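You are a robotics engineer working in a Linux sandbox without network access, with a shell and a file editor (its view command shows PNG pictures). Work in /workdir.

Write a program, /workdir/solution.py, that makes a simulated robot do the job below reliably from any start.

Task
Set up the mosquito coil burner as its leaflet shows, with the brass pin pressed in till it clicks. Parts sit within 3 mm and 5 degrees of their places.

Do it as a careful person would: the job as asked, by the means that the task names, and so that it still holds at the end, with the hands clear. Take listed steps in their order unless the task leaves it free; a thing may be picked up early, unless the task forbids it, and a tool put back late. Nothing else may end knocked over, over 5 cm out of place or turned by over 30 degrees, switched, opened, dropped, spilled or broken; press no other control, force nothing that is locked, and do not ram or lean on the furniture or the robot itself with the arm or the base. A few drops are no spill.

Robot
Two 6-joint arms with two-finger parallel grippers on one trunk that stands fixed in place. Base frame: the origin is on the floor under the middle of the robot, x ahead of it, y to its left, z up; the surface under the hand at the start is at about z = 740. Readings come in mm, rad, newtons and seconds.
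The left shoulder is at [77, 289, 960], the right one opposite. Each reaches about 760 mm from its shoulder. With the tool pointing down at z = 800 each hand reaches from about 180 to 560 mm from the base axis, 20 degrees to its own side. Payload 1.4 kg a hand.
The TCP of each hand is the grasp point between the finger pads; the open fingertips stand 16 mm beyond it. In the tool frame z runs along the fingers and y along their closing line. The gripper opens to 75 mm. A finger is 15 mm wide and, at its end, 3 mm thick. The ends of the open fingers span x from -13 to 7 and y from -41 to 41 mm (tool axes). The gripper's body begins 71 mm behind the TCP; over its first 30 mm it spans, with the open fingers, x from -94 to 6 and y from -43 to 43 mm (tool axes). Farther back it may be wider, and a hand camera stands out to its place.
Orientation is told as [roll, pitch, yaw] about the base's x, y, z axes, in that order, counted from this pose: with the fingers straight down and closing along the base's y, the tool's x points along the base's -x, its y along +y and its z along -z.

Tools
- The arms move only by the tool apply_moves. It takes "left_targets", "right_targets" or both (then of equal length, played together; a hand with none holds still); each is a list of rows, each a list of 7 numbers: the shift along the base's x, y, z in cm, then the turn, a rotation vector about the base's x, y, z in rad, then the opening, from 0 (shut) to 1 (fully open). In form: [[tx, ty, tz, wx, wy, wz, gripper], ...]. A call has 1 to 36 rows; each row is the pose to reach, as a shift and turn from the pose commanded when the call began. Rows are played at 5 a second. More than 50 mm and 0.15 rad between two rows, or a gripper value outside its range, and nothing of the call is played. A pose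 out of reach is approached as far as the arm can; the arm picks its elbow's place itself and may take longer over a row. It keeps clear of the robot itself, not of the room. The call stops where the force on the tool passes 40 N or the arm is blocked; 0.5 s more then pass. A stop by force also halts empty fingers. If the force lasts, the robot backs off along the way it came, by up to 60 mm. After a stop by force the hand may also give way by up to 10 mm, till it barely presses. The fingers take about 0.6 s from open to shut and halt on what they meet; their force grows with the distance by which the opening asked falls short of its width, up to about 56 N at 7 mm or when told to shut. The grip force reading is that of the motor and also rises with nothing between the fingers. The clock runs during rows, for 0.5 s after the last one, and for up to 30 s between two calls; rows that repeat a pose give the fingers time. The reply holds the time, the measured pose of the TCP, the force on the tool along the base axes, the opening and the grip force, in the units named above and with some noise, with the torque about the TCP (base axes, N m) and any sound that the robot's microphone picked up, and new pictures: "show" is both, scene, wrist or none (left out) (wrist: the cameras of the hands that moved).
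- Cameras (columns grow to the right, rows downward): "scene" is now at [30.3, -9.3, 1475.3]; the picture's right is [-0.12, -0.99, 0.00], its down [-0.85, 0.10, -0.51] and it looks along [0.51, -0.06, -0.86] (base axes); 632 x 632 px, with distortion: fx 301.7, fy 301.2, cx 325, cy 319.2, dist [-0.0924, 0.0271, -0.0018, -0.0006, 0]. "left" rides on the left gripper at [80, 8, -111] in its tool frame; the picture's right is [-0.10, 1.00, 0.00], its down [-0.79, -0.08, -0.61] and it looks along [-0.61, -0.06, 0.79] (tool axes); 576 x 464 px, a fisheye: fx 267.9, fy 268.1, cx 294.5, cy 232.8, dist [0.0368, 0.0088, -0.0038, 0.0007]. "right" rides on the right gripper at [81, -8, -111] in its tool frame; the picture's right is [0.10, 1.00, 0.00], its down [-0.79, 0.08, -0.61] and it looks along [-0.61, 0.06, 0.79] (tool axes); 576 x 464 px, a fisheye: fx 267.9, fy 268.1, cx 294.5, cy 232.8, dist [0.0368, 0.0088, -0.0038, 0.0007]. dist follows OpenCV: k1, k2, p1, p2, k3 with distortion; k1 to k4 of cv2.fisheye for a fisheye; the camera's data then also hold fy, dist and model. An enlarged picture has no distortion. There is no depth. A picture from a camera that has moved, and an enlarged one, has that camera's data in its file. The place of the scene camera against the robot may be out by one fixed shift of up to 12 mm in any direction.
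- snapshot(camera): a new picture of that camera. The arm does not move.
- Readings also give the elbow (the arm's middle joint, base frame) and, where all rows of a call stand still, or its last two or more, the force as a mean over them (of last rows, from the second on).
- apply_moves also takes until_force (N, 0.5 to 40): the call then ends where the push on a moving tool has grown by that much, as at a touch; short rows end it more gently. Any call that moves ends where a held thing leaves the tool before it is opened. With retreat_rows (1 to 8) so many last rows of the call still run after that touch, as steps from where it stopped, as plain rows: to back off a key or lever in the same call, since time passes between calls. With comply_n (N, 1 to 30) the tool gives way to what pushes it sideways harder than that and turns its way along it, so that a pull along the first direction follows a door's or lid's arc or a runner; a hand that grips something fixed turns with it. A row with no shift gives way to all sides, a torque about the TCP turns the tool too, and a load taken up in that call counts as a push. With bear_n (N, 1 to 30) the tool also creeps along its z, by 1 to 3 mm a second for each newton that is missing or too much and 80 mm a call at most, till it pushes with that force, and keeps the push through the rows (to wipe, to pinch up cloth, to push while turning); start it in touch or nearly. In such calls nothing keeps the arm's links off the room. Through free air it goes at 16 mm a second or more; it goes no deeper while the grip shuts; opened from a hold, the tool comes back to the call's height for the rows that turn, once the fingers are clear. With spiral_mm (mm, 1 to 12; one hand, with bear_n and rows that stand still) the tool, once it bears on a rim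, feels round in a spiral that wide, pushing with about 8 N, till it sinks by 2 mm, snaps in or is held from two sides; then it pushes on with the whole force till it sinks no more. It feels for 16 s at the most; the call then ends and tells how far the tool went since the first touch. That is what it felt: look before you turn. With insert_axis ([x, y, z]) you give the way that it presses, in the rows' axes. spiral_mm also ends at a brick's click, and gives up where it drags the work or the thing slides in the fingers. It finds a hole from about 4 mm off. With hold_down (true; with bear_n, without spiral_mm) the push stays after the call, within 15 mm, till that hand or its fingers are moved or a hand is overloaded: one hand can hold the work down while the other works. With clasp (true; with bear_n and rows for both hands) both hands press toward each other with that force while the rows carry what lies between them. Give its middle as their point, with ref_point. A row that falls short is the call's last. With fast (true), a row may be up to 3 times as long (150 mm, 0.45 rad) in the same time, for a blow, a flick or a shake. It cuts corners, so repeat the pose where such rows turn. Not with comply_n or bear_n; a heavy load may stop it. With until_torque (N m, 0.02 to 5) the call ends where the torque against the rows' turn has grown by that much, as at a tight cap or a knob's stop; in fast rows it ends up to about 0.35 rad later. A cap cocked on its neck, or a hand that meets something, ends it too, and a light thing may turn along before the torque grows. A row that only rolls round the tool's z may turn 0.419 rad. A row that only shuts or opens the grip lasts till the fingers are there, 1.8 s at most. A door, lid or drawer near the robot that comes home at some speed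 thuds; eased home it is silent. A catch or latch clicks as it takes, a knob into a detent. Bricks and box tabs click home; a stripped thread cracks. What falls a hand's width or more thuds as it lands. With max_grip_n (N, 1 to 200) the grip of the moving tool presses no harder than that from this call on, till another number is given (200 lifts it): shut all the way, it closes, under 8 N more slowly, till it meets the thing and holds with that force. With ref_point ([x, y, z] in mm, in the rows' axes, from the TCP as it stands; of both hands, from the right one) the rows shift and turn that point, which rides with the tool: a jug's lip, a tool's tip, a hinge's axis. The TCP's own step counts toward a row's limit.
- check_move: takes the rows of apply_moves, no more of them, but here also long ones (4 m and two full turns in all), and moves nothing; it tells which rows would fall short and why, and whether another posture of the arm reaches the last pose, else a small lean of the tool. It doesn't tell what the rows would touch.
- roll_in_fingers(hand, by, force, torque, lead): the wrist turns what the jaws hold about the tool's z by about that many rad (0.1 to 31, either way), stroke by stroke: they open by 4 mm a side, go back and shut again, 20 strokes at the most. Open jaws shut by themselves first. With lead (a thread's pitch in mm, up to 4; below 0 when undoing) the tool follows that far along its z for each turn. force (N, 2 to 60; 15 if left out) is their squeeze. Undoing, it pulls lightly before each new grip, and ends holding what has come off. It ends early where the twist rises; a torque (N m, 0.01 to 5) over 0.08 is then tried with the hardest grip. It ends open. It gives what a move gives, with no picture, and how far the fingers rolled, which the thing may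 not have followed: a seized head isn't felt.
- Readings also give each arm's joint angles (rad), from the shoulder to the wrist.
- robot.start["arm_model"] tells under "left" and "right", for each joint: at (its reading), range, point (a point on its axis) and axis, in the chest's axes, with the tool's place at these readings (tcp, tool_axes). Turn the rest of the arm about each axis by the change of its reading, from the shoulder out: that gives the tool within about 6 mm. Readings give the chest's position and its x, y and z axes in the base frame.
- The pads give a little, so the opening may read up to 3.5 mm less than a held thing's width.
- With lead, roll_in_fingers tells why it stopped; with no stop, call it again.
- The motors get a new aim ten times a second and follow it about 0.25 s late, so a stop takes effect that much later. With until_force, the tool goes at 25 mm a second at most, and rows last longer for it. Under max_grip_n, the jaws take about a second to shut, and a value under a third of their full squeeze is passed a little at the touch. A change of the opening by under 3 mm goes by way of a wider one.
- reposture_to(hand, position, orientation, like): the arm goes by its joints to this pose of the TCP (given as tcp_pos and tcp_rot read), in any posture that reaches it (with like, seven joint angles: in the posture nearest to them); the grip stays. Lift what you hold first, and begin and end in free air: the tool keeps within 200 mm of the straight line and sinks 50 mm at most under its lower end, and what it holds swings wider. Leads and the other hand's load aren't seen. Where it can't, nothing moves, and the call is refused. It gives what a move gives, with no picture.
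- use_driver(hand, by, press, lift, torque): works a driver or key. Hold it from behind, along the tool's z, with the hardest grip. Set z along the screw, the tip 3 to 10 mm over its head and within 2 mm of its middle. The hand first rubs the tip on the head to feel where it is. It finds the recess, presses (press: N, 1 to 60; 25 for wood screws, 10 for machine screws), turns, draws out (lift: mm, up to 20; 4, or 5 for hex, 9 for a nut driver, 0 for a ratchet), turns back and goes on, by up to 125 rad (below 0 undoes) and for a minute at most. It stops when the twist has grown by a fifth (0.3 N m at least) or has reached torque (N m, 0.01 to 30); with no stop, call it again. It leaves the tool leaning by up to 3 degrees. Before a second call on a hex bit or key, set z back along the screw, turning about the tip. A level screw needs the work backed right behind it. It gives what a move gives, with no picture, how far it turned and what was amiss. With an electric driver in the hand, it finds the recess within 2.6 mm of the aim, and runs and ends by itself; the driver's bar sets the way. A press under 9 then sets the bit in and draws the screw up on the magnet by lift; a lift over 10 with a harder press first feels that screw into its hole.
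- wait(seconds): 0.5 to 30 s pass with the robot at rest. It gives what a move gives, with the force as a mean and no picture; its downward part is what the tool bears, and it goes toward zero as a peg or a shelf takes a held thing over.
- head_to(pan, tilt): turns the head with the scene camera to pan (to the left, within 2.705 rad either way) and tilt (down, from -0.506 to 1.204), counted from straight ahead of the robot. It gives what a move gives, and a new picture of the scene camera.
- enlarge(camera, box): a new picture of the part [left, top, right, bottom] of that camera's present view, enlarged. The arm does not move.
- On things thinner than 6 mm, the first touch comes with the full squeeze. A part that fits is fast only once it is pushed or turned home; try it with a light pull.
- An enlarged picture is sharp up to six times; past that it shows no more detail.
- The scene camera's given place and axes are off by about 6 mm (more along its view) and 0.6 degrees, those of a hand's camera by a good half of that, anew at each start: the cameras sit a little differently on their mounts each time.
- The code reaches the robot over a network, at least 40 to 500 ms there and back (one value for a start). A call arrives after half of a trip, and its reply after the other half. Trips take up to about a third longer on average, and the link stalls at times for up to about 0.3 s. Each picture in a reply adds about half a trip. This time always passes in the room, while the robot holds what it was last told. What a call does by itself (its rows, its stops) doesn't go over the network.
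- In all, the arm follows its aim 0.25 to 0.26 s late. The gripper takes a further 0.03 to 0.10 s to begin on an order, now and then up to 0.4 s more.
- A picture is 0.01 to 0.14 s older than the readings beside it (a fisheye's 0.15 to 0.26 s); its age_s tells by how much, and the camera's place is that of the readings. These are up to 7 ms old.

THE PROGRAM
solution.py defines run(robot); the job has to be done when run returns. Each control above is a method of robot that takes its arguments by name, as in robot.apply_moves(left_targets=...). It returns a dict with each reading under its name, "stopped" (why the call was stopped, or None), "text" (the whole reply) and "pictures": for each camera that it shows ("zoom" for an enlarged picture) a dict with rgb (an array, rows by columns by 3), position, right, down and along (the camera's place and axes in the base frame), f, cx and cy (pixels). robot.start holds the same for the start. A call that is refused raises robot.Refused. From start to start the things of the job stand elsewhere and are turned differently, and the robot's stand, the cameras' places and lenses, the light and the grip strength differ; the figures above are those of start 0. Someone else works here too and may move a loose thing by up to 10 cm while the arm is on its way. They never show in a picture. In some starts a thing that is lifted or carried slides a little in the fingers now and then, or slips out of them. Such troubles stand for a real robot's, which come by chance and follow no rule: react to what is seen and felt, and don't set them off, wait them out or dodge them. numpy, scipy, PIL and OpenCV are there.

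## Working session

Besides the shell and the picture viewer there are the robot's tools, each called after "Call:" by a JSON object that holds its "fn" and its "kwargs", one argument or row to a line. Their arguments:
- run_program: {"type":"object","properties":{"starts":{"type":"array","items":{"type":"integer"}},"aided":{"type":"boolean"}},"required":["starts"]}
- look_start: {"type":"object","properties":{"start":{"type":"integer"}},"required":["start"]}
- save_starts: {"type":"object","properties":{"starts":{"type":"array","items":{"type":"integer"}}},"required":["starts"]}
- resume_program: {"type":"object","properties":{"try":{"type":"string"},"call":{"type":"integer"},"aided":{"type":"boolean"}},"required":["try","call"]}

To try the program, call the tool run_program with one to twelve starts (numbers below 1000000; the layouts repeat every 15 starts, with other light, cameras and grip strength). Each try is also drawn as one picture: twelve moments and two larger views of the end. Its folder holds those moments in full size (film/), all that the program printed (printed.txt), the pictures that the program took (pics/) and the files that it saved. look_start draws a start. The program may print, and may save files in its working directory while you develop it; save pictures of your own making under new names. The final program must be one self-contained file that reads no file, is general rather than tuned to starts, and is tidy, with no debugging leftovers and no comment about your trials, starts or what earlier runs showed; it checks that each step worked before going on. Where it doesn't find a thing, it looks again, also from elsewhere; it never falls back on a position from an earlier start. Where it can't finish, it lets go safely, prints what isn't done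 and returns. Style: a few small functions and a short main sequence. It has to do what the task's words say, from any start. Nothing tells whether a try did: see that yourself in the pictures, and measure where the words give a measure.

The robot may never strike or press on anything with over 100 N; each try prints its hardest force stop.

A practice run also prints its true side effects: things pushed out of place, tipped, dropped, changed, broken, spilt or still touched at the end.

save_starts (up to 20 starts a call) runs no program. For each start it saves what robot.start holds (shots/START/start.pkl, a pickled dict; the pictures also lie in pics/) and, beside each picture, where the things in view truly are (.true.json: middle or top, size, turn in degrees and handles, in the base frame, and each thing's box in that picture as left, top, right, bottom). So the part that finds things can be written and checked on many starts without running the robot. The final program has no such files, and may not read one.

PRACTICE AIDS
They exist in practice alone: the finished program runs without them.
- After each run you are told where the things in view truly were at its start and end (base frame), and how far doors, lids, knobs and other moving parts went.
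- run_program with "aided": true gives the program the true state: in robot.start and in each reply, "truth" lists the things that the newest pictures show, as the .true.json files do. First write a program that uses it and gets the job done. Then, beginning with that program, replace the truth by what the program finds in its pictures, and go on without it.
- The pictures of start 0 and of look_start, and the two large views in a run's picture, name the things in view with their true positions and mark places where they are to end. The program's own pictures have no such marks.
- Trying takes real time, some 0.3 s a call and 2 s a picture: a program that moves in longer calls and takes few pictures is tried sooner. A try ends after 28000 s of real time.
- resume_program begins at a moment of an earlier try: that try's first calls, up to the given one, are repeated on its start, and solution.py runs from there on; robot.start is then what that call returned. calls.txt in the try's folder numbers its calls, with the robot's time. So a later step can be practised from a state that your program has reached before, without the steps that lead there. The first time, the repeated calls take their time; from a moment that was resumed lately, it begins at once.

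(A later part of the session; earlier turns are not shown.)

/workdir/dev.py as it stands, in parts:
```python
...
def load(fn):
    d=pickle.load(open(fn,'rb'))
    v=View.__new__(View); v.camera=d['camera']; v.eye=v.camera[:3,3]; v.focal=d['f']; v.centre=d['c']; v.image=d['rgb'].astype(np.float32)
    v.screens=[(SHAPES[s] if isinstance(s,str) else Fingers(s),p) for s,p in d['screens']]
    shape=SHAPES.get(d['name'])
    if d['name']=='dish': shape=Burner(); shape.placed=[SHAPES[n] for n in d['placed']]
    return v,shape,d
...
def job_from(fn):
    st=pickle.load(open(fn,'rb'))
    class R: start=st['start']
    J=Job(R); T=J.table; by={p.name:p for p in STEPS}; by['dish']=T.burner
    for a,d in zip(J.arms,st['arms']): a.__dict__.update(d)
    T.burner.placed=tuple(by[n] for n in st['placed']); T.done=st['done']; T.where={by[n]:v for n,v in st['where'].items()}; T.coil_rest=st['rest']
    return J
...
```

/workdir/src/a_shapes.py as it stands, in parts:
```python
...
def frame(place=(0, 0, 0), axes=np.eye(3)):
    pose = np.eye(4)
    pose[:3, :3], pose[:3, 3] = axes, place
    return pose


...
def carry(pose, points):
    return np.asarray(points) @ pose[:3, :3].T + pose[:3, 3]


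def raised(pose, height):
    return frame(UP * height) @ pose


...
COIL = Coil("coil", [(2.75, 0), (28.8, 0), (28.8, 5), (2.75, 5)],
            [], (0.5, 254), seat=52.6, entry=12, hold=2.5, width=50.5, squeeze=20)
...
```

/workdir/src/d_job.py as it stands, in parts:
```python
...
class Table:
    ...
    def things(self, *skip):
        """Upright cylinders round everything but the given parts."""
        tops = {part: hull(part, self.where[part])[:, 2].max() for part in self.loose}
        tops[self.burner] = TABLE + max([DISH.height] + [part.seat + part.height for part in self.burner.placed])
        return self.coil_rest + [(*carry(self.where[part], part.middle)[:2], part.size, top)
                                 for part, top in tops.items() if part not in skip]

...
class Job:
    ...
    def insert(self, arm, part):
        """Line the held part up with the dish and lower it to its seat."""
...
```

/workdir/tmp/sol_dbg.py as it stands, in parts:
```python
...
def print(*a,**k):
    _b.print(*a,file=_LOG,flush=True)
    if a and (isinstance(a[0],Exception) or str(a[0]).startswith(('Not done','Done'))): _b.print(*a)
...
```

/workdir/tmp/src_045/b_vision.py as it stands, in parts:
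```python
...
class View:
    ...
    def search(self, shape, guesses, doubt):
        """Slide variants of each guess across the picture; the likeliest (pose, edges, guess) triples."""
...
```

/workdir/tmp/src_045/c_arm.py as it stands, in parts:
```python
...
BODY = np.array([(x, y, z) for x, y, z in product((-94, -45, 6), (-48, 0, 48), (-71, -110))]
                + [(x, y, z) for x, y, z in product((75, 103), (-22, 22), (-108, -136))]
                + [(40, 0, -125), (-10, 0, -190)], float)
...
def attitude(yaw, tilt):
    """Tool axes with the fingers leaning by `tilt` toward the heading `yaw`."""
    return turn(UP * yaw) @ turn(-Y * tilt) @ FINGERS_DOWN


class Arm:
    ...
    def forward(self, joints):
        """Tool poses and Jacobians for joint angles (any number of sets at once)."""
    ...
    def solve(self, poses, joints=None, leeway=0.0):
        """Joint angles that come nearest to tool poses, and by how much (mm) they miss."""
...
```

View /workdir/tmp/m.jpg

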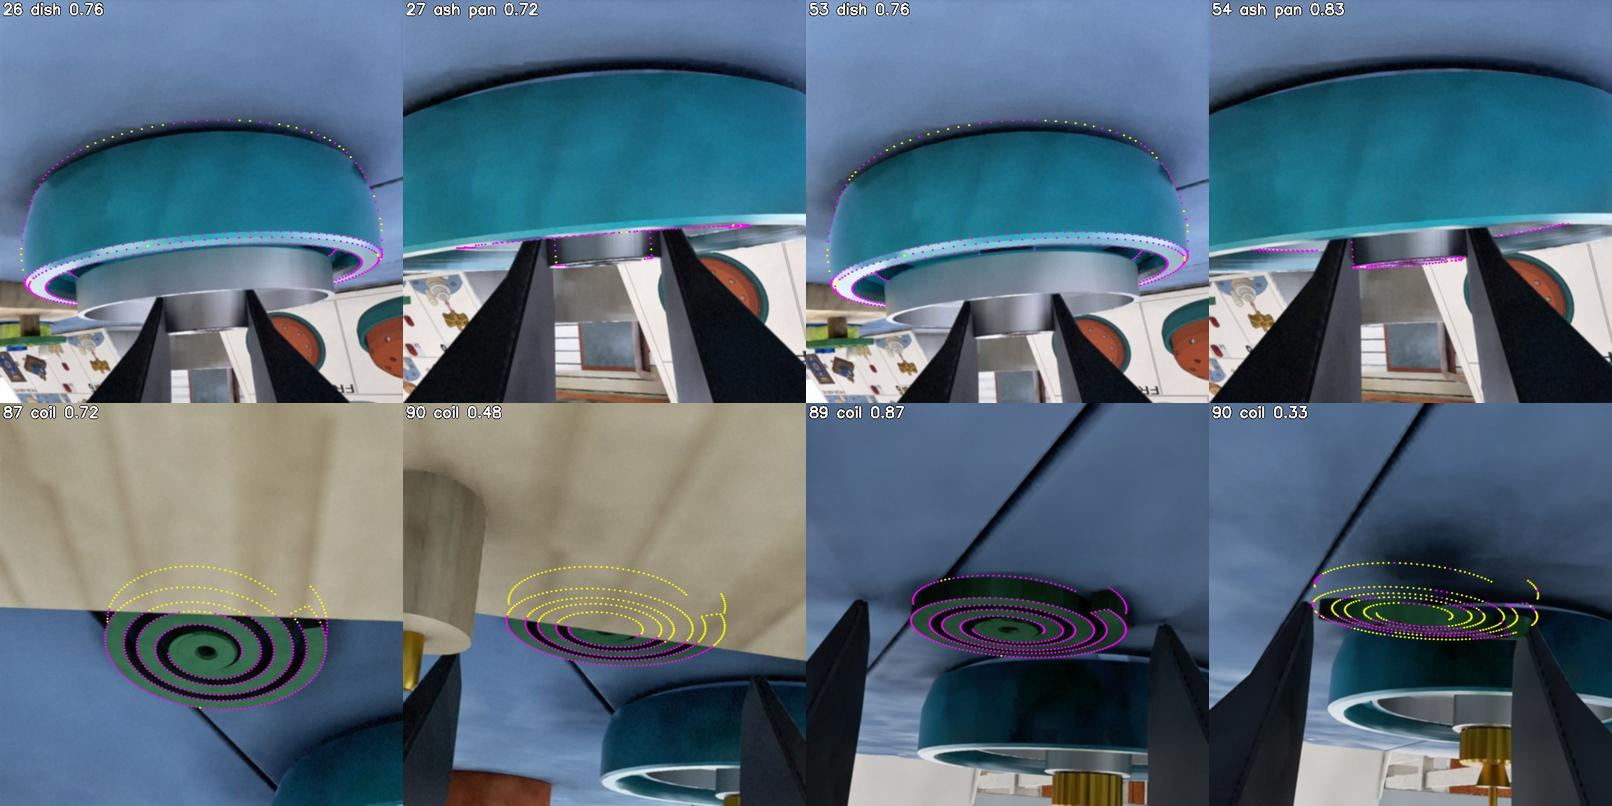

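View /workdir/tmp/m2.jpg

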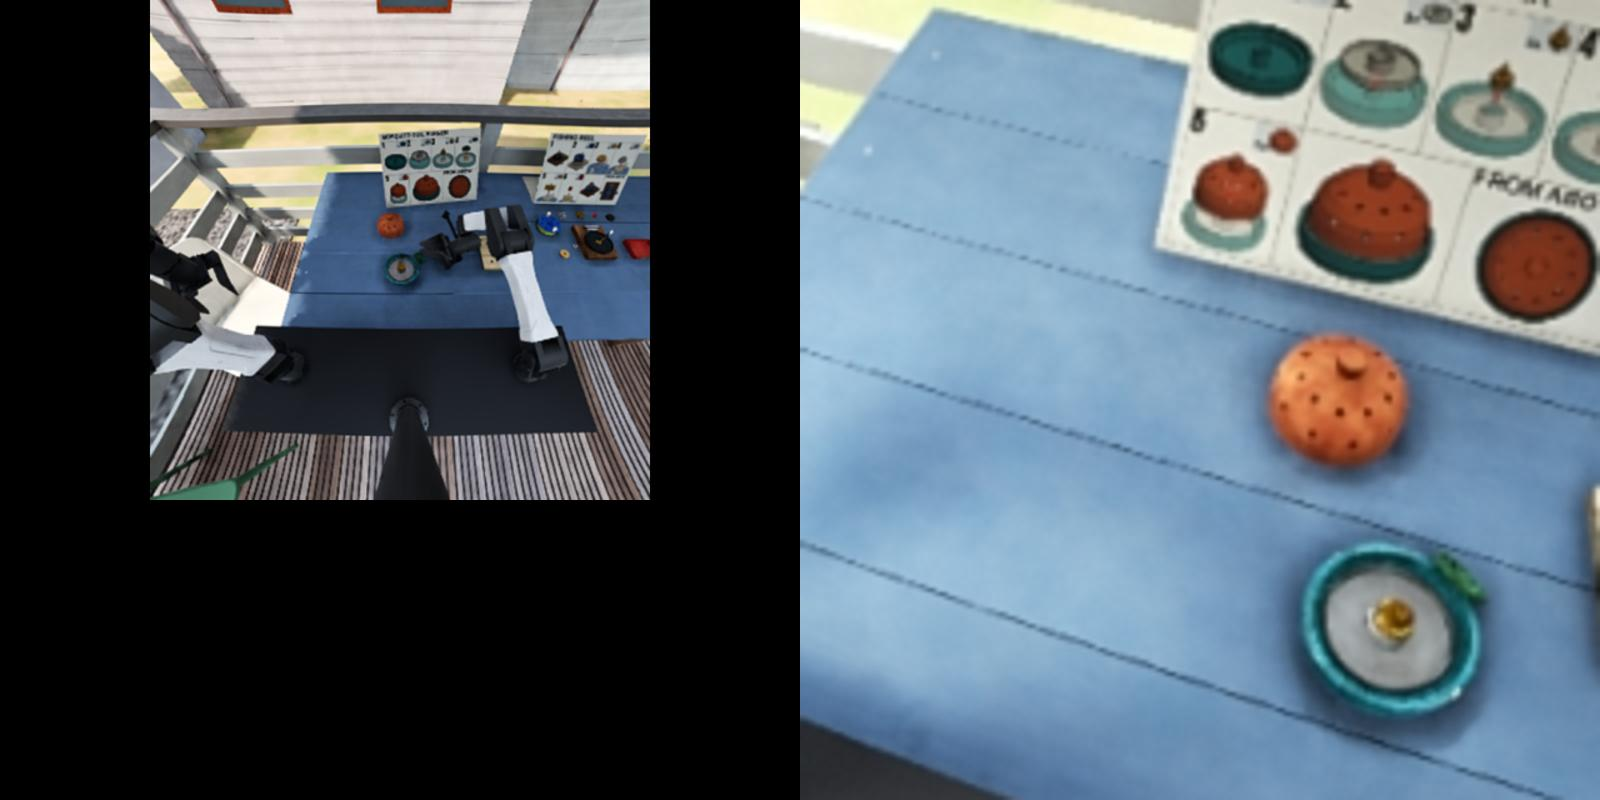

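```bash
cd /workdir && python3 - <<'E'
import glob,re,numpy as np,collections
rows=collections.defaultdict(list)
for lg in sorted(glob.glob('/workdir/runs/0[3-5]*/log.txt')):
    if int(lg.split('/')[-2][:3])<34: continue
    L=open(lg).read().split('\n'); tilt=None; part=None; lastoff=None
    for i,l in enumerate(L):
        if l.startswith('FIT'): part=l.split()[1]
        if l.startswith('  plan') and part: tilt=int(re.search(r'tilt (-?\d+)',l)[1])
        if l.startswith('  OFF'): lastoff=np.array(re.search(r'\[(.*?)\]',l)[1].split(),float)
        if l.startswith('  CHECK') and part in('ash','coil','cover'):
            v=np.array(re.search(r'\[(.*?)\]',l)[1].split(),float); ln,sc=map(float,l.split(']')[1].split())
            rows[(part,5*round(tilt/5))].append((np.hypot(*lastoff[:2]),lastoff[2],np.hypot(*v[:2]),v[2],ln,sc))
for k in sorted(rows):
    R=np.array(rows[k]); print(k,len(R),'lastxy max %.1f z %.1f..%.1f | check xy max %.1f z %.1f..%.1f lean %.1f score min %.2f'%(R[:,0].max(),R[:,1].min(),R[:,1].max(),R[:,2].max(),R[:,3].min(),R[:,3].max(),R[:,4].max(),R[:,5].min()))
E
python3 - <<'E'
import sys; sys.path.insert(0,'/workdir')
from dev import *
J=job_from('/workdir/runs/052_start61/state138.pkl'); A=J.arms[1]
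print(A.limits, A.pivots, A.axes, A.home,sep='\n')
q=np.array([0.56,1.01,1.18,0.96,1.35,-1.73]); P,Jc=A.forward(q); print(P); print(carry(P,BODY))
print(J.table.things(COIL))
E
grep -A3 'FIT coil after call 138' runs/052_start61/log.txt | head -3; grep 'stopped' -h runs/*/log.txt | grep '!!' | sed 's/.*hand): //; s/;.*//' | sort | uniq -c
```

```text
('ash', 10) 9 lastxy max 0.8 z 0.2..1.5 | check xy max 0.8 z 0.1..0.3 lean 0.2 score min 0.75
('ash', 15) 8 lastxy max 1.2 z 0.3..2.0 | check xy max 1.1 z 0.1..0.3 lean 0.4 score min 0.74
('ash', 20) 1 lastxy max 0.8 z 0.4..0.4 | check xy max 0.8 z 0.2..0.2 lean 0.2 score min 0.77
('ash', 25) 13 lastxy max 1.0 z 0.2..0.8 | check xy max 1.8 z 0.0..0.3 lean 0.2 score min 0.72
('ash', 30) 2 lastxy max 0.6 z 0.3..1.8 | check xy max 0.7 z 0.2..0.2 lean 0.2 score min 0.76
('ash', 35) 2 lastxy max 0.9 z 0.5..1.8 | check xy max 0.9 z 0.2..0.2 lean 0.1 score min 0.77
('ash', 40) 2 lastxy max 0.6 z 0.1..0.8 | check xy max 0.8 z 0.1..0.1 lean 0.1 score min 0.81
('ash', 45) 3 lastxy max 1.2 z 0.2..0.5 | check xy max 0.8 z 0.1..0.2 lean 0.1 score min 0.78
('ash', 50) 1 lastxy max 0.5 z 0.9..0.9 | check xy max 0.8 z 0.1..0.1 lean 0.1 score min 0.76
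('coil', 0) 2 lastxy max 0.9 z 1.8..1.9 | check xy max 0.9 z 2.2..2.3 lean 0.2 score min 0.86
('coil', 5) 1 lastxy max 0.5 z 1.9..1.9 | check xy max 0.3 z 1.9..1.9 lean 0.2 score min 0.86
('coil', 10) 6 lastxy max 1.2 z -0.2..1.9 | check xy max 1.3 z -0.2..2.2 lean 0.2 score min 0.85
('coil', 15) 3 lastxy max 1.1 z 1.0..1.7 | check xy max 1.1 z 1.2..1.9 lean 0.1 score min 0.86
('coil', 20) 10 lastxy max 1.2 z -0.0..1.5 | check xy max 1.4 z -0.1..2.1 lean 0.5 score min 0.85
('coil', 25) 5 lastxy max 0.9 z -0.1..0.6 | check xy max 2.1 z -0.2..1.3 lean 0.3 score min 0.86
('coil', 30) 5 lastxy max 2.0 z -0.1..2.2 | check xy max 1.3 z -0.4..1.5 lean 0.4 score min 0.87
('coil', 35) 6 lastxy max 0.9 z -0.2..0.8 | check xy max 0.8 z -0.4..0.5 lean 1.1 score min 0.86
('coil', 40) 1 lastxy max 0.9 z -0.1..-0.1 | check xy max 0.6 z -0.1..-0.1 lean 0.2 score min 0.87
('cover', 10) 1 lastxy max 1.5 z -0.5..-0.5 | check xy max 0.6 z -2.4..-2.4 lean 1.1 score min 0.67
('cover', 20) 2 lastxy max 1.3 z -0.7..0.4 | check xy max 1.2 z -2.3..-1.9 lean 0.9 score min 0.61
('cover', 25) 3 lastxy max 1.5 z -0.5..2.0 | check xy max 1.3 z -2.7..-2.4 lean 1.5 score min 0.52
('cover', 30) 1 lastxy max 0.9 z 0.3..0.3 | check xy max 0.4 z -1.8..-1.8 lean 0.8 score min 0.54
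('cover', 35) 6 lastxy max 1.5 z -0.2..1.4 | check xy max 1.3 z -2.3..-1.4 lean 1.5 score min 0.51
('cover', 40) 4 lastxy max 1.7 z 0.2..0.6 | check xy max 0.8 z -1.7..-1.4 lean 1.8 score min 0.57
('cover', 45) 5 lastxy max 1.4 z 0.2..0.5 | check xy max 1.1 z -1.6..-1.1 lean 1.9 score min 0.52
('cover', 50) 6 lastxy max 1.7 z 0.2..2.4 | check xy max 1.9 z -1.8..-1.2 lean 2.5 score min 0.50
('cover', 55) 3 lastxy max 1.6 z 0.3..1.0 | check xy max 0.8 z -1.0..-0.8 lean 1.1 score min 0.45
('cover', 60) 5 lastxy max 2.4 z -0.1..2.1 | check xy max 1.7 z -1.3..-0.7 lean 1.4 score min 0.50
('cover', 65) 2 lastxy max 2.2 z -0.3..1.1 | check xy max 3.4 z -1.5..-0.7 lean 1.4 score min 0.50
[[-2.53  2.97]
 [-1.49  2.01]
 [ 0.58  2.65]
 [-1.51  1.51]
 [ 0.13  3.01]
 [-2.01  2.01]]
[[  60.  -300.   919.2]
 [  79.8 -297.   960.1]
 [ 144.9 -287.2 1215.7]
 [ 394.  -249.6 1202.2]
 [ 433.2 -243.7 1128.3]
 [ 394.2 -249.3 1092.9]]
[[ 0.    0.    1.  ]
 [-0.15  0.99  0.  ]
 [-0.15  0.99  0.  ]
 [-0.15  0.99  0.  ]
 [-0.99 -0.15 -0.  ]
 [ 0.    0.01 -1.  ]]
[0.15 0.25 1.61 1.28 1.56 0.15]
[[  0.67  -0.74  -0.12 482.86]
 [ -0.7   -0.67   0.23 -41.65]
 [ -0.25  -0.07  -0.97 763.46]
 [  0.     0.     0.     1.  ]]
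[[ 463.84   40.73  858.5 ]
 [ 468.41   31.89  896.21]
 [ 428.51    8.4   855.21]
 [ 433.09   -0.44  892.92]
 [ 393.19  -23.94  851.92]
 [ 397.77  -32.77  889.63]
 [ 496.51    6.26  846.46]
 [ 501.09   -2.58  884.17]
 [ 461.19  -26.08  843.17]
 [ 465.76  -34.91  880.88]
 [ 425.86  -58.41  839.88]
 [ 430.44  -67.24  877.59]
 [ 530.52  -29.62  833.92]
 [ 535.1   -38.46  871.63]
 [ 495.2   -61.96  830.63]
 [ 499.77  -70.79  868.34]
 [ 459.87  -94.29  827.35]
 [ 464.45 -103.12  865.05]
 [ 561.74 -104.06  850.96]
 [ 565.02 -110.41  878.03]
 [ 529.36 -133.7   847.94]
 [ 532.64 -140.04  875.02]
 [ 580.41 -123.76  844.08]
 [ 583.7  -130.1   871.15]
 [ 548.03 -153.4   841.06]
 [ 551.32 -159.74  868.14]
 [ 524.2   -98.11  874.49]
 [ 498.49  -77.66  949.63]]
[(np.float64(523.7696305483882), np.float64(-320.78703446722466), 10, 783.0), (np.float64(523.7696305483882), np.float64(-320.78703446722466), 45, 758.0), (np.float64(453.7792112908266), np.float64(-321.2675980240693), 50, 758.0), (np.float64(616.4856007729663), np.float64(69.98418623045723), np.float64(68.25020146490411), np.float64(820.0000000000825)), (np.float64(408.8295177603953), np.float64(22.57546597043602), np.float64(65.60868844901566), np.float64(804.5))]
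FIT coil after call 138
survey []
      #75 dish 0.88 at [408.9  22.5 740.3] lean 0.8 moved [ 2.9 -3.5 13.6] 0.8s
      2   !! call 100 apply_moves heard snap stopped None
      1   !! call 102 apply_moves heard snap stopped None
      1   !! call 103 apply_moves heard snap stopped None
      1   !! call 104 apply_moves heard snap stopped None
      1   !! call 105 apply_moves heard snap stopped None
      2   !! call 108 apply_moves heard snap stopped None
      3   !! call 109 apply_moves heard snap stopped None
      3   !! call 118 apply_moves heard snap stopped None
      1   !! call 119 apply_moves heard snap stopped None
      1   !! call 120 apply_moves heard snap stopped None
      1   !! call 123 apply_moves heard snap stopped None
      1   !! call 128 apply_moves heard snap stopped None
      1   !! call 132 apply_moves heard snap stopped None
      2   !! call 134 apply_moves heard snap stopped None
      1   !! call 140 apply_moves heard snap stopped None
      1   !! call 144 apply_moves heard snap stopped None
      1   !! call 159 apply_moves heard snap stopped None
      1   !! call 167 apply_moves heard snap stopped None
      1   !! call 171 apply_moves heard snap stopped None
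      1   !! call 174 apply_moves heard snap stopped None
      1   !! call 188 apply_moves heard snap stopped None
      1   !! call 208 apply_moves heard snap stopped None
      1   !! call 247 apply_moves heard snap stopped None
      1   !! call 268 apply_moves heard snap stopped None
      1   !! call 291 apply_moves heard thud stopped None
      1   !! call 295 apply_moves heard snap stopped None
      1   !! call 332 apply_moves heard snap stopped None
      2   !! call 83 apply_moves heard snap stopped None
      2   !! call 84 apply_moves heard snap stopped None
      1   !! call 86 apply_moves heard snap stopped None
      3   !! call 89 apply_moves heard snap stopped None
      3   !! call 90 apply_moves heard snap stopped None
      1   !! call 91 apply_moves heard snap stopped None
      3   !! call 92 apply_moves heard snap stopped None
      3   !! call 93 apply_moves heard snap stopped None
      3   !! call 95 apply_moves heard snap stopped None
      1   !! call 97 apply_moves heard snap stopped None
      3   !! call 98 apply_moves heard snap stopped None
      1   !! call 99 apply_moves heard snap stopped None
     18 the arm was blocked
      1 the arm was blocked (forearm on something outside)
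      5 the arm was blocked (hand on something outside)
     18 the held thing left the tool
```

```bash
cd /workdir && python3 - <<'E'
from dev import *
J=job_from('/workdir/runs/052_start61/state138.pkl'); A=J.arms[1]
for n in (78,79,80,81):
    v,s,d=load(f'runs/052_start61/v{n:03d}.pkl'); T=d['screens'][0][1]
    print(n,T[:3,3],'z axis',T[:3,2],'y axis',T[:3,1],A.solve(T,leeway=.6))
E
grep -B3 'hand on something' -h runs/0[3-5]*/log.txt | cut -c1-140 | head -30; grep -l 'hand on something' runs/*/log.txt
```

```text
78 [468.02 -46.68 824.85] z axis [-0.   -0.01 -1.  ] y axis [ 0.94  0.35 -0.  ] (array([0.47, 0.85, 1.24, 1.01, 1.55, 1.72]), np.float64(0.0002965875412433053))
79 [463.47 -62.95 811.62] z axis [-0.3   0.95 -0.12] y axis [ 0.3  -0.03 -0.95] (array([0.16, 1.19, 1.39, 1.14, 0.18, 2.31]), np.float64(4.006747328033774e-05))
80 [463.39 -58.84 817.75] z axis [-0.3   0.95 -0.11] y axis [ 0.29 -0.03 -0.96] (array([0.17, 1.17, 1.4 , 1.13, 0.17, 2.34]), np.float64(9.12577606496789e-05))
81 [465.93 -57.08 813.05] z axis [-0.3   0.95 -0.11] y axis [ 0.21 -0.04 -0.98] (array([0.18, 1.2 , 1.35, 1.19, 0.17, 2.38]), np.float64(6.308602356278212e-05))
      #76 pin 0.86 at [ 523.1 -102.4  762.7] lean 0.3 moved [-0.2  0.1  0. ] 0.1s
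      #77 dish 0.80 at [ 523.8 -103.3  739.9] lean 0.1 moved [ 0.  -0.3 -0.1] 0.2s
  OFF [-0.72  0.86  1.28] lean 0.3 held [ 0.6  -0.33  8.66] bend [ 1.1 -1.3 -1.1] [-8. -3.  2.]
  !! call 136 apply_moves heard None stopped stopped in row 9 (left hand): the arm was blocked (hand on something outside); the commanded po
the left arm was stopped: stopped in row 9 (left hand): the arm was blocked (hand on something outside); the commanded pose is now the measu
--
      #51 dish 0.77 at [490.2  48.1 739.9] lean 0.0 moved [-0.3 -0.9 -0.1] 0.4s
  OFF [-0.83  0.62  3.19] lean 0.2 held [-0.57  0.02  8.87] bend [-2.1 -5.5  1.4] [-15.  -4.   8.]
press ['left']
  !! call 88 apply_moves heard snap stopped stopped in row 9 (left hand): the arm was blocked (hand on something outside); the commanded pos
runs/025_start0/log.txt
runs/028_start22/log.txt
runs/032_start30/log.txt
runs/052_start69/log.txt
```

```bash
cd /workdir && cat x_srv.py; python3 - <<'E'
from dev import *
J=job_from('/workdir/runs/052_start61/state138.pkl'); A=J.arms[1]
q0=np.array([0.47,0.85,1.24,1.01,1.55,1.72]); goal=raised(A.forward(np.array([0.56,1.01,1.18,0.96,1.35,-1.73]))[0],45)
print('seeded from present joints',A.solve(goal,q0)); print('default seed',A.solve(goal))
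for arm in J.arms:
  for x,z,t in ((480,1030,-.2),(450,1000,-.2),(460,980,-.15),(500,980,-.1),(450,1000,0)):
    p=frame((x,150*arm.side,z),attitude(-.35*arm.side,t)); print(arm.name,x,z,t,arm.solve(p),(p@arm.mount)[:3,3])
import re,collections
S=collections.defaultdict(list)
for lg in sorted(glob.glob('/workdir/runs/0[3-5]*/log.txt')):
    if int(lg.split('/')[-2][:3]) not in (34,45,51,52,41,42,43): continue
    L=open(lg).read().split('\n'); cur=None
    for l in L:
        if l.startswith('survey'): cur=collections.defaultdict(float)
        elif cur is not None and l.startswith('      #'):
            m=re.match(r'\s+#\d+ (.*?) (\d\.\d\d) at',l); cur[m[1]]=max(cur[m[1]],float(m[2]))
        elif cur is not None and not l.startswith('  !!'):
            for k,v in cur.items(): S[k].append((v,lg.split('/')[-2]))
            cur=None
for k,v in S.items(): print(k,len(v),np.percentile([a for a,b in v],[1,5,20,50]),sorted(set(x for x in v if x[0]<.77)))
E
```

```text
# ---- development: survey only
def _fit5(self,part):
    self.table.survey()
    _b.print(*[f'{p.name} {carry(v,p.middle).round()} {lean(v):.0f};' for p,v in self.table.where.items()],'fits',_S['n']); raise SystemExit
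Job.fit=_fit5
_run5=run
def run(robot):
    try: _run5(robot)
    except SystemExit: pass
seeded from present joints (array([0.17, 1.37, 1.13, 1.51, 0.13, 2.01]), np.float64(112.88546965990624))
default seed (array([ 0.56,  0.94,  1.12,  1.09,  1.35, -1.73]), np.float64(1.531753893251349e-05))
left 480 1030 -0.2 (array([ 0.34,  0.71,  0.65,  1.51,  1.57, -0.01]), np.float64(28.890069155648956)) [ 428.61  175.68 1157.1 ]
left 450 1000 -0.2 (array([0.36, 0.68, 0.82, 1.51, 1.57, 0.02]), np.float64(20.30402073532044)) [ 398.61  175.68 1127.1 ]
left 460 980 -0.15 (array([0.36, 0.76, 0.77, 1.51, 1.57, 0.01]), np.float64(15.533237679324232)) [ 402.71  177.83 1104.09]
left 500 980 -0.1 (array([ 0.33,  0.86,  0.58,  1.5 ,  1.57, -0.02]), np.float64(18.61968947942977)) [ 436.95  179.93 1100.77]
left 450 1000 0 (array([0.37, 0.68, 0.81, 1.51, 1.57, 0.02]), np.float64(8.566715292420893)) [ 375.96  183.95 1113.23]
right 480 1030 -0.2 (array([0.34, 0.67, 0.73, 1.51, 1.54, 0.04]), np.float64(28.51721444275796)) [ 425.1  -177.67 1157.38]
right 450 1000 -0.2 (array([0.37, 0.65, 0.89, 1.51, 1.53, 0.06]), np.float64(20.067242542193235)) [ 395.1  -177.67 1127.38]
right 460 980 -0.15 (array([0.36, 0.72, 0.85, 1.51, 1.53, 0.05]), np.float64(15.18072029395159)) [ 399.2  -179.83 1104.17]
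right 500 980 -0.1 (array([0.33, 0.83, 0.64, 1.51, 1.54, 0.02]), np.float64(17.7436025394332)) [ 433.44 -181.92 1100.65]
right 450 1000 0 (array([0.37, 0.65, 0.88, 1.51, 1.53, 0.06]), np.float64(8.330269766665246)) [ 372.48 -185.93 1112.71]
dish 218 [0.83 0.83 0.85 0.87] []
ash pan 60 [0.81 0.81 0.83 0.85] []
pin 114 [0.82 0.84 0.85 0.88] []
coil 180 [0.59 0.62 0.92 0.93] [(0.53, '052_start63'), (0.6, '052_start63'), (0.61, '052_start63'), (0.62, '052_start63'), (0.63, '052_start63')]
cover 218 [0.8  0.81 0.83 0.84] []
```

```bash
cd /workdir; ls; wc -l src/*.py; cat src/c_arm.py
```

```text
__pycache__
build.py
dev.py
ed.py
explib.py
fit0.py
lg
mont.py
pics
runs
shots
solution.py
src
start0
t1.py
t10.py
t11.py
t12.py
t13.py
t14.py
t15.py
t16.py
t17.py
t18.py
t19.py
t2.py
t20.py
t21.py
t22.py
t23.py
t24.py
t25.py
t25w.py
t26.py
t27.py
t28.py
t3.py
t4.py
t5.py
t6.py
t7.py
t8.py
t9.py
tmp
x_arm.py
x_dbg.py
x_exp.py
x_inj.py
x_srv.py
x_stop.py
x_tru.py
  166 src/a_shapes.py
  178 src/b_vision.py
  175 src/c_arm.py
  453 src/d_job.py
  972 total


# ---------------------------------------------------------------- arms

PAD = np.array([0.0, 0.0, 10.0])
BODY = np.array([(x, y, z) for x, y, z in product((-94, -45, 6), (-48, 0, 48), (-71, -110))]
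                + [(x, y, z) for x, y, z in product((75, 103), (-22, 22), (-108, -136))]
                + [(40, 0, -125), (-10, 0, -190)], float)
FINGER = np.array([(x, y, z) for back, y, z in ((-5, 3, 16), (-28, 8, -11), (-42, 14, -26), (-65, 24, -50), (-92, 24, -85))
                   for x in (7, back / 2, back)])
FRICTION = np.array([5, 15, 12, 9, 8, 7]) / 1000
STIFFNESS = np.array([80, 80, 80, 11, 10, 10]) * 1000.0


def fingers(gap):
    """Points on the outsides of both fingers."""
    return np.vstack([(FINGER + Y * gap / 2) * [1, side, 1] for side in (-1, 1)])


def attitude(yaw, tilt):
    """Tool axes with the fingers leaning by `tilt` toward the heading `yaw`."""
    return turn(UP * yaw) @ turn(-Y * tilt) @ FINGERS_DOWN


class Arm:
    """One arm. Its soft joints stick and sag: fine moves end in a fading dither, and the sag is learnt."""

    def __init__(self, robot, name):
        self.robot, self.name, self.side = robot, name, 1 if name == "left" else -1
        model, chest = robot.start["arm_model"][name], np.array(robot.start["chest position"])
        self.used = np.flatnonzero(norm(model["axis"], axis=1))
        self.home, self.limits, pivots, axes = (np.array(model[key])[self.used] for key in ("at", "range", "point", "axis"))
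        self.pivots, self.axes = pivots + chest, axes / norm(axes, axis=1)[:, None]
        self.limits += [[0.05, -0.05], [0.05, -0.05], [0.55, -0.4], [0.03, -0.03], [0.1, -0.1], [0.05, -0.05]]
        self.tool = frame(chest + model["tcp"], turn(turn_of(np.transpose(model["tool_axes"]))))
        self.reading, self.shift, self.bend = robot.start, np.zeros(3), np.eye(4)
        self.command = self.joints
        self.opening, self.load, self.held, self.heard = FULL_GAP, None, None, ""
        self.lens = robot.start["pictures"][name]
        self.mount = inv(self.pose) @ camera_pose(self.lens)

    @property
    def pose(self):
        """The tool's pose: as read, then shifted and bent by what the camera last showed."""
        axes = Rotation.from_euler("xyz", self.reading[self.name + "_tcp_rot"]).as_matrix() @ FINGERS_DOWN
        return frame(self.shift + self.reading[self.name + "_tcp_pos"], axes) @ self.bend

    @property
    def gap(self):
        return self.reading[self.name + "_finger_gap"]

    @property
    def joints(self):
        return self.solve(self.pose, np.array(self.reading[self.name + "_joint angles"])[self.used], 0.6)[0]

    def bearing(self, place):
        return heading(place[:2] - self.pivots[0, :2])

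    def forward(self, joints):
        """Tool poses and Jacobians for joint angles (any number of sets at once)."""
        poses, pivots, axes = frame(self.shift), [], []
        for pivot, axis, angle in zip(self.pivots, self.axes, np.moveaxis(joints - self.home, -1, 0)):
            link = np.zeros(angle.shape + (4, 4)) + np.eye(4)
            link[..., :3, :3] = Rotation.from_rotvec(angle[..., None] * axis).as_matrix()
            link[..., :3, 3] = pivot - link[..., :3, :3] @ pivot
            poses = poses @ link
            pivots.append(poses[..., :3, :] @ np.r_[pivot, 1])
            axes.append(poses[..., :3, :3] @ axis)
        poses = poses @ self.tool @ self.bend
        jacobian = np.concatenate([np.cross(axes, poses[..., :3, 3] - np.array(pivots)), axes], -1)
        return poses, np.moveaxis(jacobian, 0, -1)

    def solve(self, poses, joints=None, leeway=0.0):
        """Joint angles that come nearest to tool poses, and by how much (mm) they miss."""
        if joints is None:
            joints = np.zeros(poses.shape[:-2] + (6,)) + [0, 0.6, 1.6, 0.6, 1.57, 0]
            joints[..., 0] = -heading((poses[..., :2, 3] - self.pivots[0, :2]).T)
        weights, (low, high) = np.array([1, 1, 1, 60, 60, 60.0]), (self.limits + [-leeway, leeway]).T
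        for _ in range(50):
            reached, jacobian = self.forward(joints)
            twist = turn_of(poses[..., :3, :3] @ np.swapaxes(reached[..., :3, :3], -1, -2))
            error = np.concatenate([(poses - reached)[..., :3, 3], twist], -1) * weights
            back = np.swapaxes(jacobian, -1, -2) * weights
            urge = back @ error[..., None]
            free = np.where(urge > 0, (joints < high)[..., None], (joints > low)[..., None])
            damping = (5 + 120 * norm(error, axis=-1))[..., None, None] * np.eye(6)
            step = np.linalg.solve(free * back @ np.swapaxes(free * back, -1, -2) + damping, free * urge)[..., 0]
            joints = np.clip(joints + step, low, high)
            if abs(step).max() < 2e-5:
                break
        return joints, norm(error, axis=-1)

    def play(self, path, **options):
        """Command the joints along a path."""
        for first in range(0, len(path), 35):
            origin, *poses = self.forward(np.vstack([self.command, path[first:first + 35]]))[0] @ inv(self.bend)
            rows = [[*(pose - origin)[:3, 3] / 10, *turn_of(pose[:3, :3] @ origin[:3, :3].T), self.opening / FULL_GAP]
                    for pose in poses + poses[-1:]]
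            self.reading = self.robot.apply_moves(**{self.name + "_targets": np.array(rows).tolist()}, **options)
            self.command = path[first:first + 35][-1]
            self.heard += self.reading.get("heard") or ""
            if reason := self.reading["stopped"]:
                self.relax()
                raise Trouble(f"the {self.name} arm was stopped: {reason}")

    def relax(self):
        """Command the pose that the arm is in."""
        self.command = self.joints
        place, turned, joints = (self.reading[self.name + key] for key in ("_tcp_pos", "_tcp_rot", "_joint angles"))
        self.reading = self.robot.reposture_to(hand=self.name, position=place, orientation=turned, like=joints)

    def route(self, goal, pace):
        """Joint commands that lead to a pose at `pace` mm a row."""
        end = self.solve(goal, self.joints if norm((goal - self.pose)[:3, 3]) < 80 else None)[0]
        probe = self.forward(np.linspace(self.command, end, 13))[0]
        strides = norm(np.diff(probe[:, :3, 3], axis=0), axis=1)
        turns = norm(turn_of(probe[1:, :3, :3] @ np.swapaxes(probe[:-1, :3, :3], 1, 2)), axis=1)
        return np.linspace(self.command, end, int(12 * max(strides.max() / pace, turns.max() / 0.1)) + 2)[1:]

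    def learn(self, stuck):
        """Take what the joints miss their command by, beyond what friction explains, as their sag."""
        joints = self.joints
        self.command = joints + np.clip(self.command - joints, -stuck, stuck)

    def glide(self, goal, pace):
        """Go to a pose, with the command leading by as much as friction holds each joint back."""
        path = self.route(goal, pace)
        lead = FRICTION * np.tanh((path[-1] - self.joints) / 0.02)
        self.play(np.vstack([path + lead, path[-1]]), fast=True)
        self.learn(1.5 * FRICTION)

    def settle(self, goal, pace=5.0, free=True):
        """Go to a pose with the joints shaken loose; `free` says that the hand should meet nothing."""
        path = self.route(goal, pace)
        swings = np.r_[np.full(len(path), 2.1), np.linspace(2.1, 0.7, 12), 0]
        swings *= (-1) ** np.arange(len(swings))[::-1]
        dither = swings[:, None] * FRICTION * [1, 1, -1, 1, 1, 1]
        self.play(np.vstack([path, np.tile(path[-1], (13, 1))]) + dither, fast=True)
        if free:
            if norm(self.reading[self.name + "_wrist_force"]) > 7:
                raise Trouble(f"the {self.name} hand has met something")
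            self.learn(np.minimum(abs(self.command - self.joints) / 2, FRICTION / 3))

    def push(self, rest, force):
        """Bear straight down with about this force, on top of the joint command `rest`."""
        end = rest - self.forward(self.joints)[1][2] * force / STIFFNESS
        self.play(np.linspace(self.command, end, 9)[1:])

    def grip(self, gap, force=200):
        self.opening = min(gap, FULL_GAP)
        self.play(np.tile(self.command, (4, 1)), max_grip_n=force)

    def view(self, points, screens=()):
        return enlarged(self.robot, self.name, self.lens, self.pose @ self.mount, points, screens)

    def calibrate(self):
        """Find where the hand's camera truly sits, from the outline of the open fingers."""
        view = self.view(carry(self.pose, [(6, -58, 24), (6, 58, 24), (-20, 0, -20)]))
        pose, score = view.find(Fingers(self.gap), [self.pose], (14, 22, 0), slack=(20, 20, 20, 0.003, 0.003, 0.003))
        if score > 0.8:
            self.mount = inv(pose) @ view.camera
        return score > 0.8

    def correct(self, seen, known, part):
        """Bend and shift the tool's pose till a part is seen where it is known to be, unless it was moved.

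        Returns the part's pose.
        """
        tool, wrist = self.pose, carry(self.pose, -UP * 150)
        level = lean(known) < 1 and lean(seen) < 11
        change = frame(wrist, swing(seen[:3, 2], UP) if level else np.eye(3)) @ frame(-wrist)
        shift = carry(known - change @ seen, part.middle)
        shift[:2] *= norm(shift[:2]) < 40
        self.bend, self.shift = self.bend @ inv(tool) @ change @ tool, self.shift + shift
        return frame(shift) @ change @ seen
```

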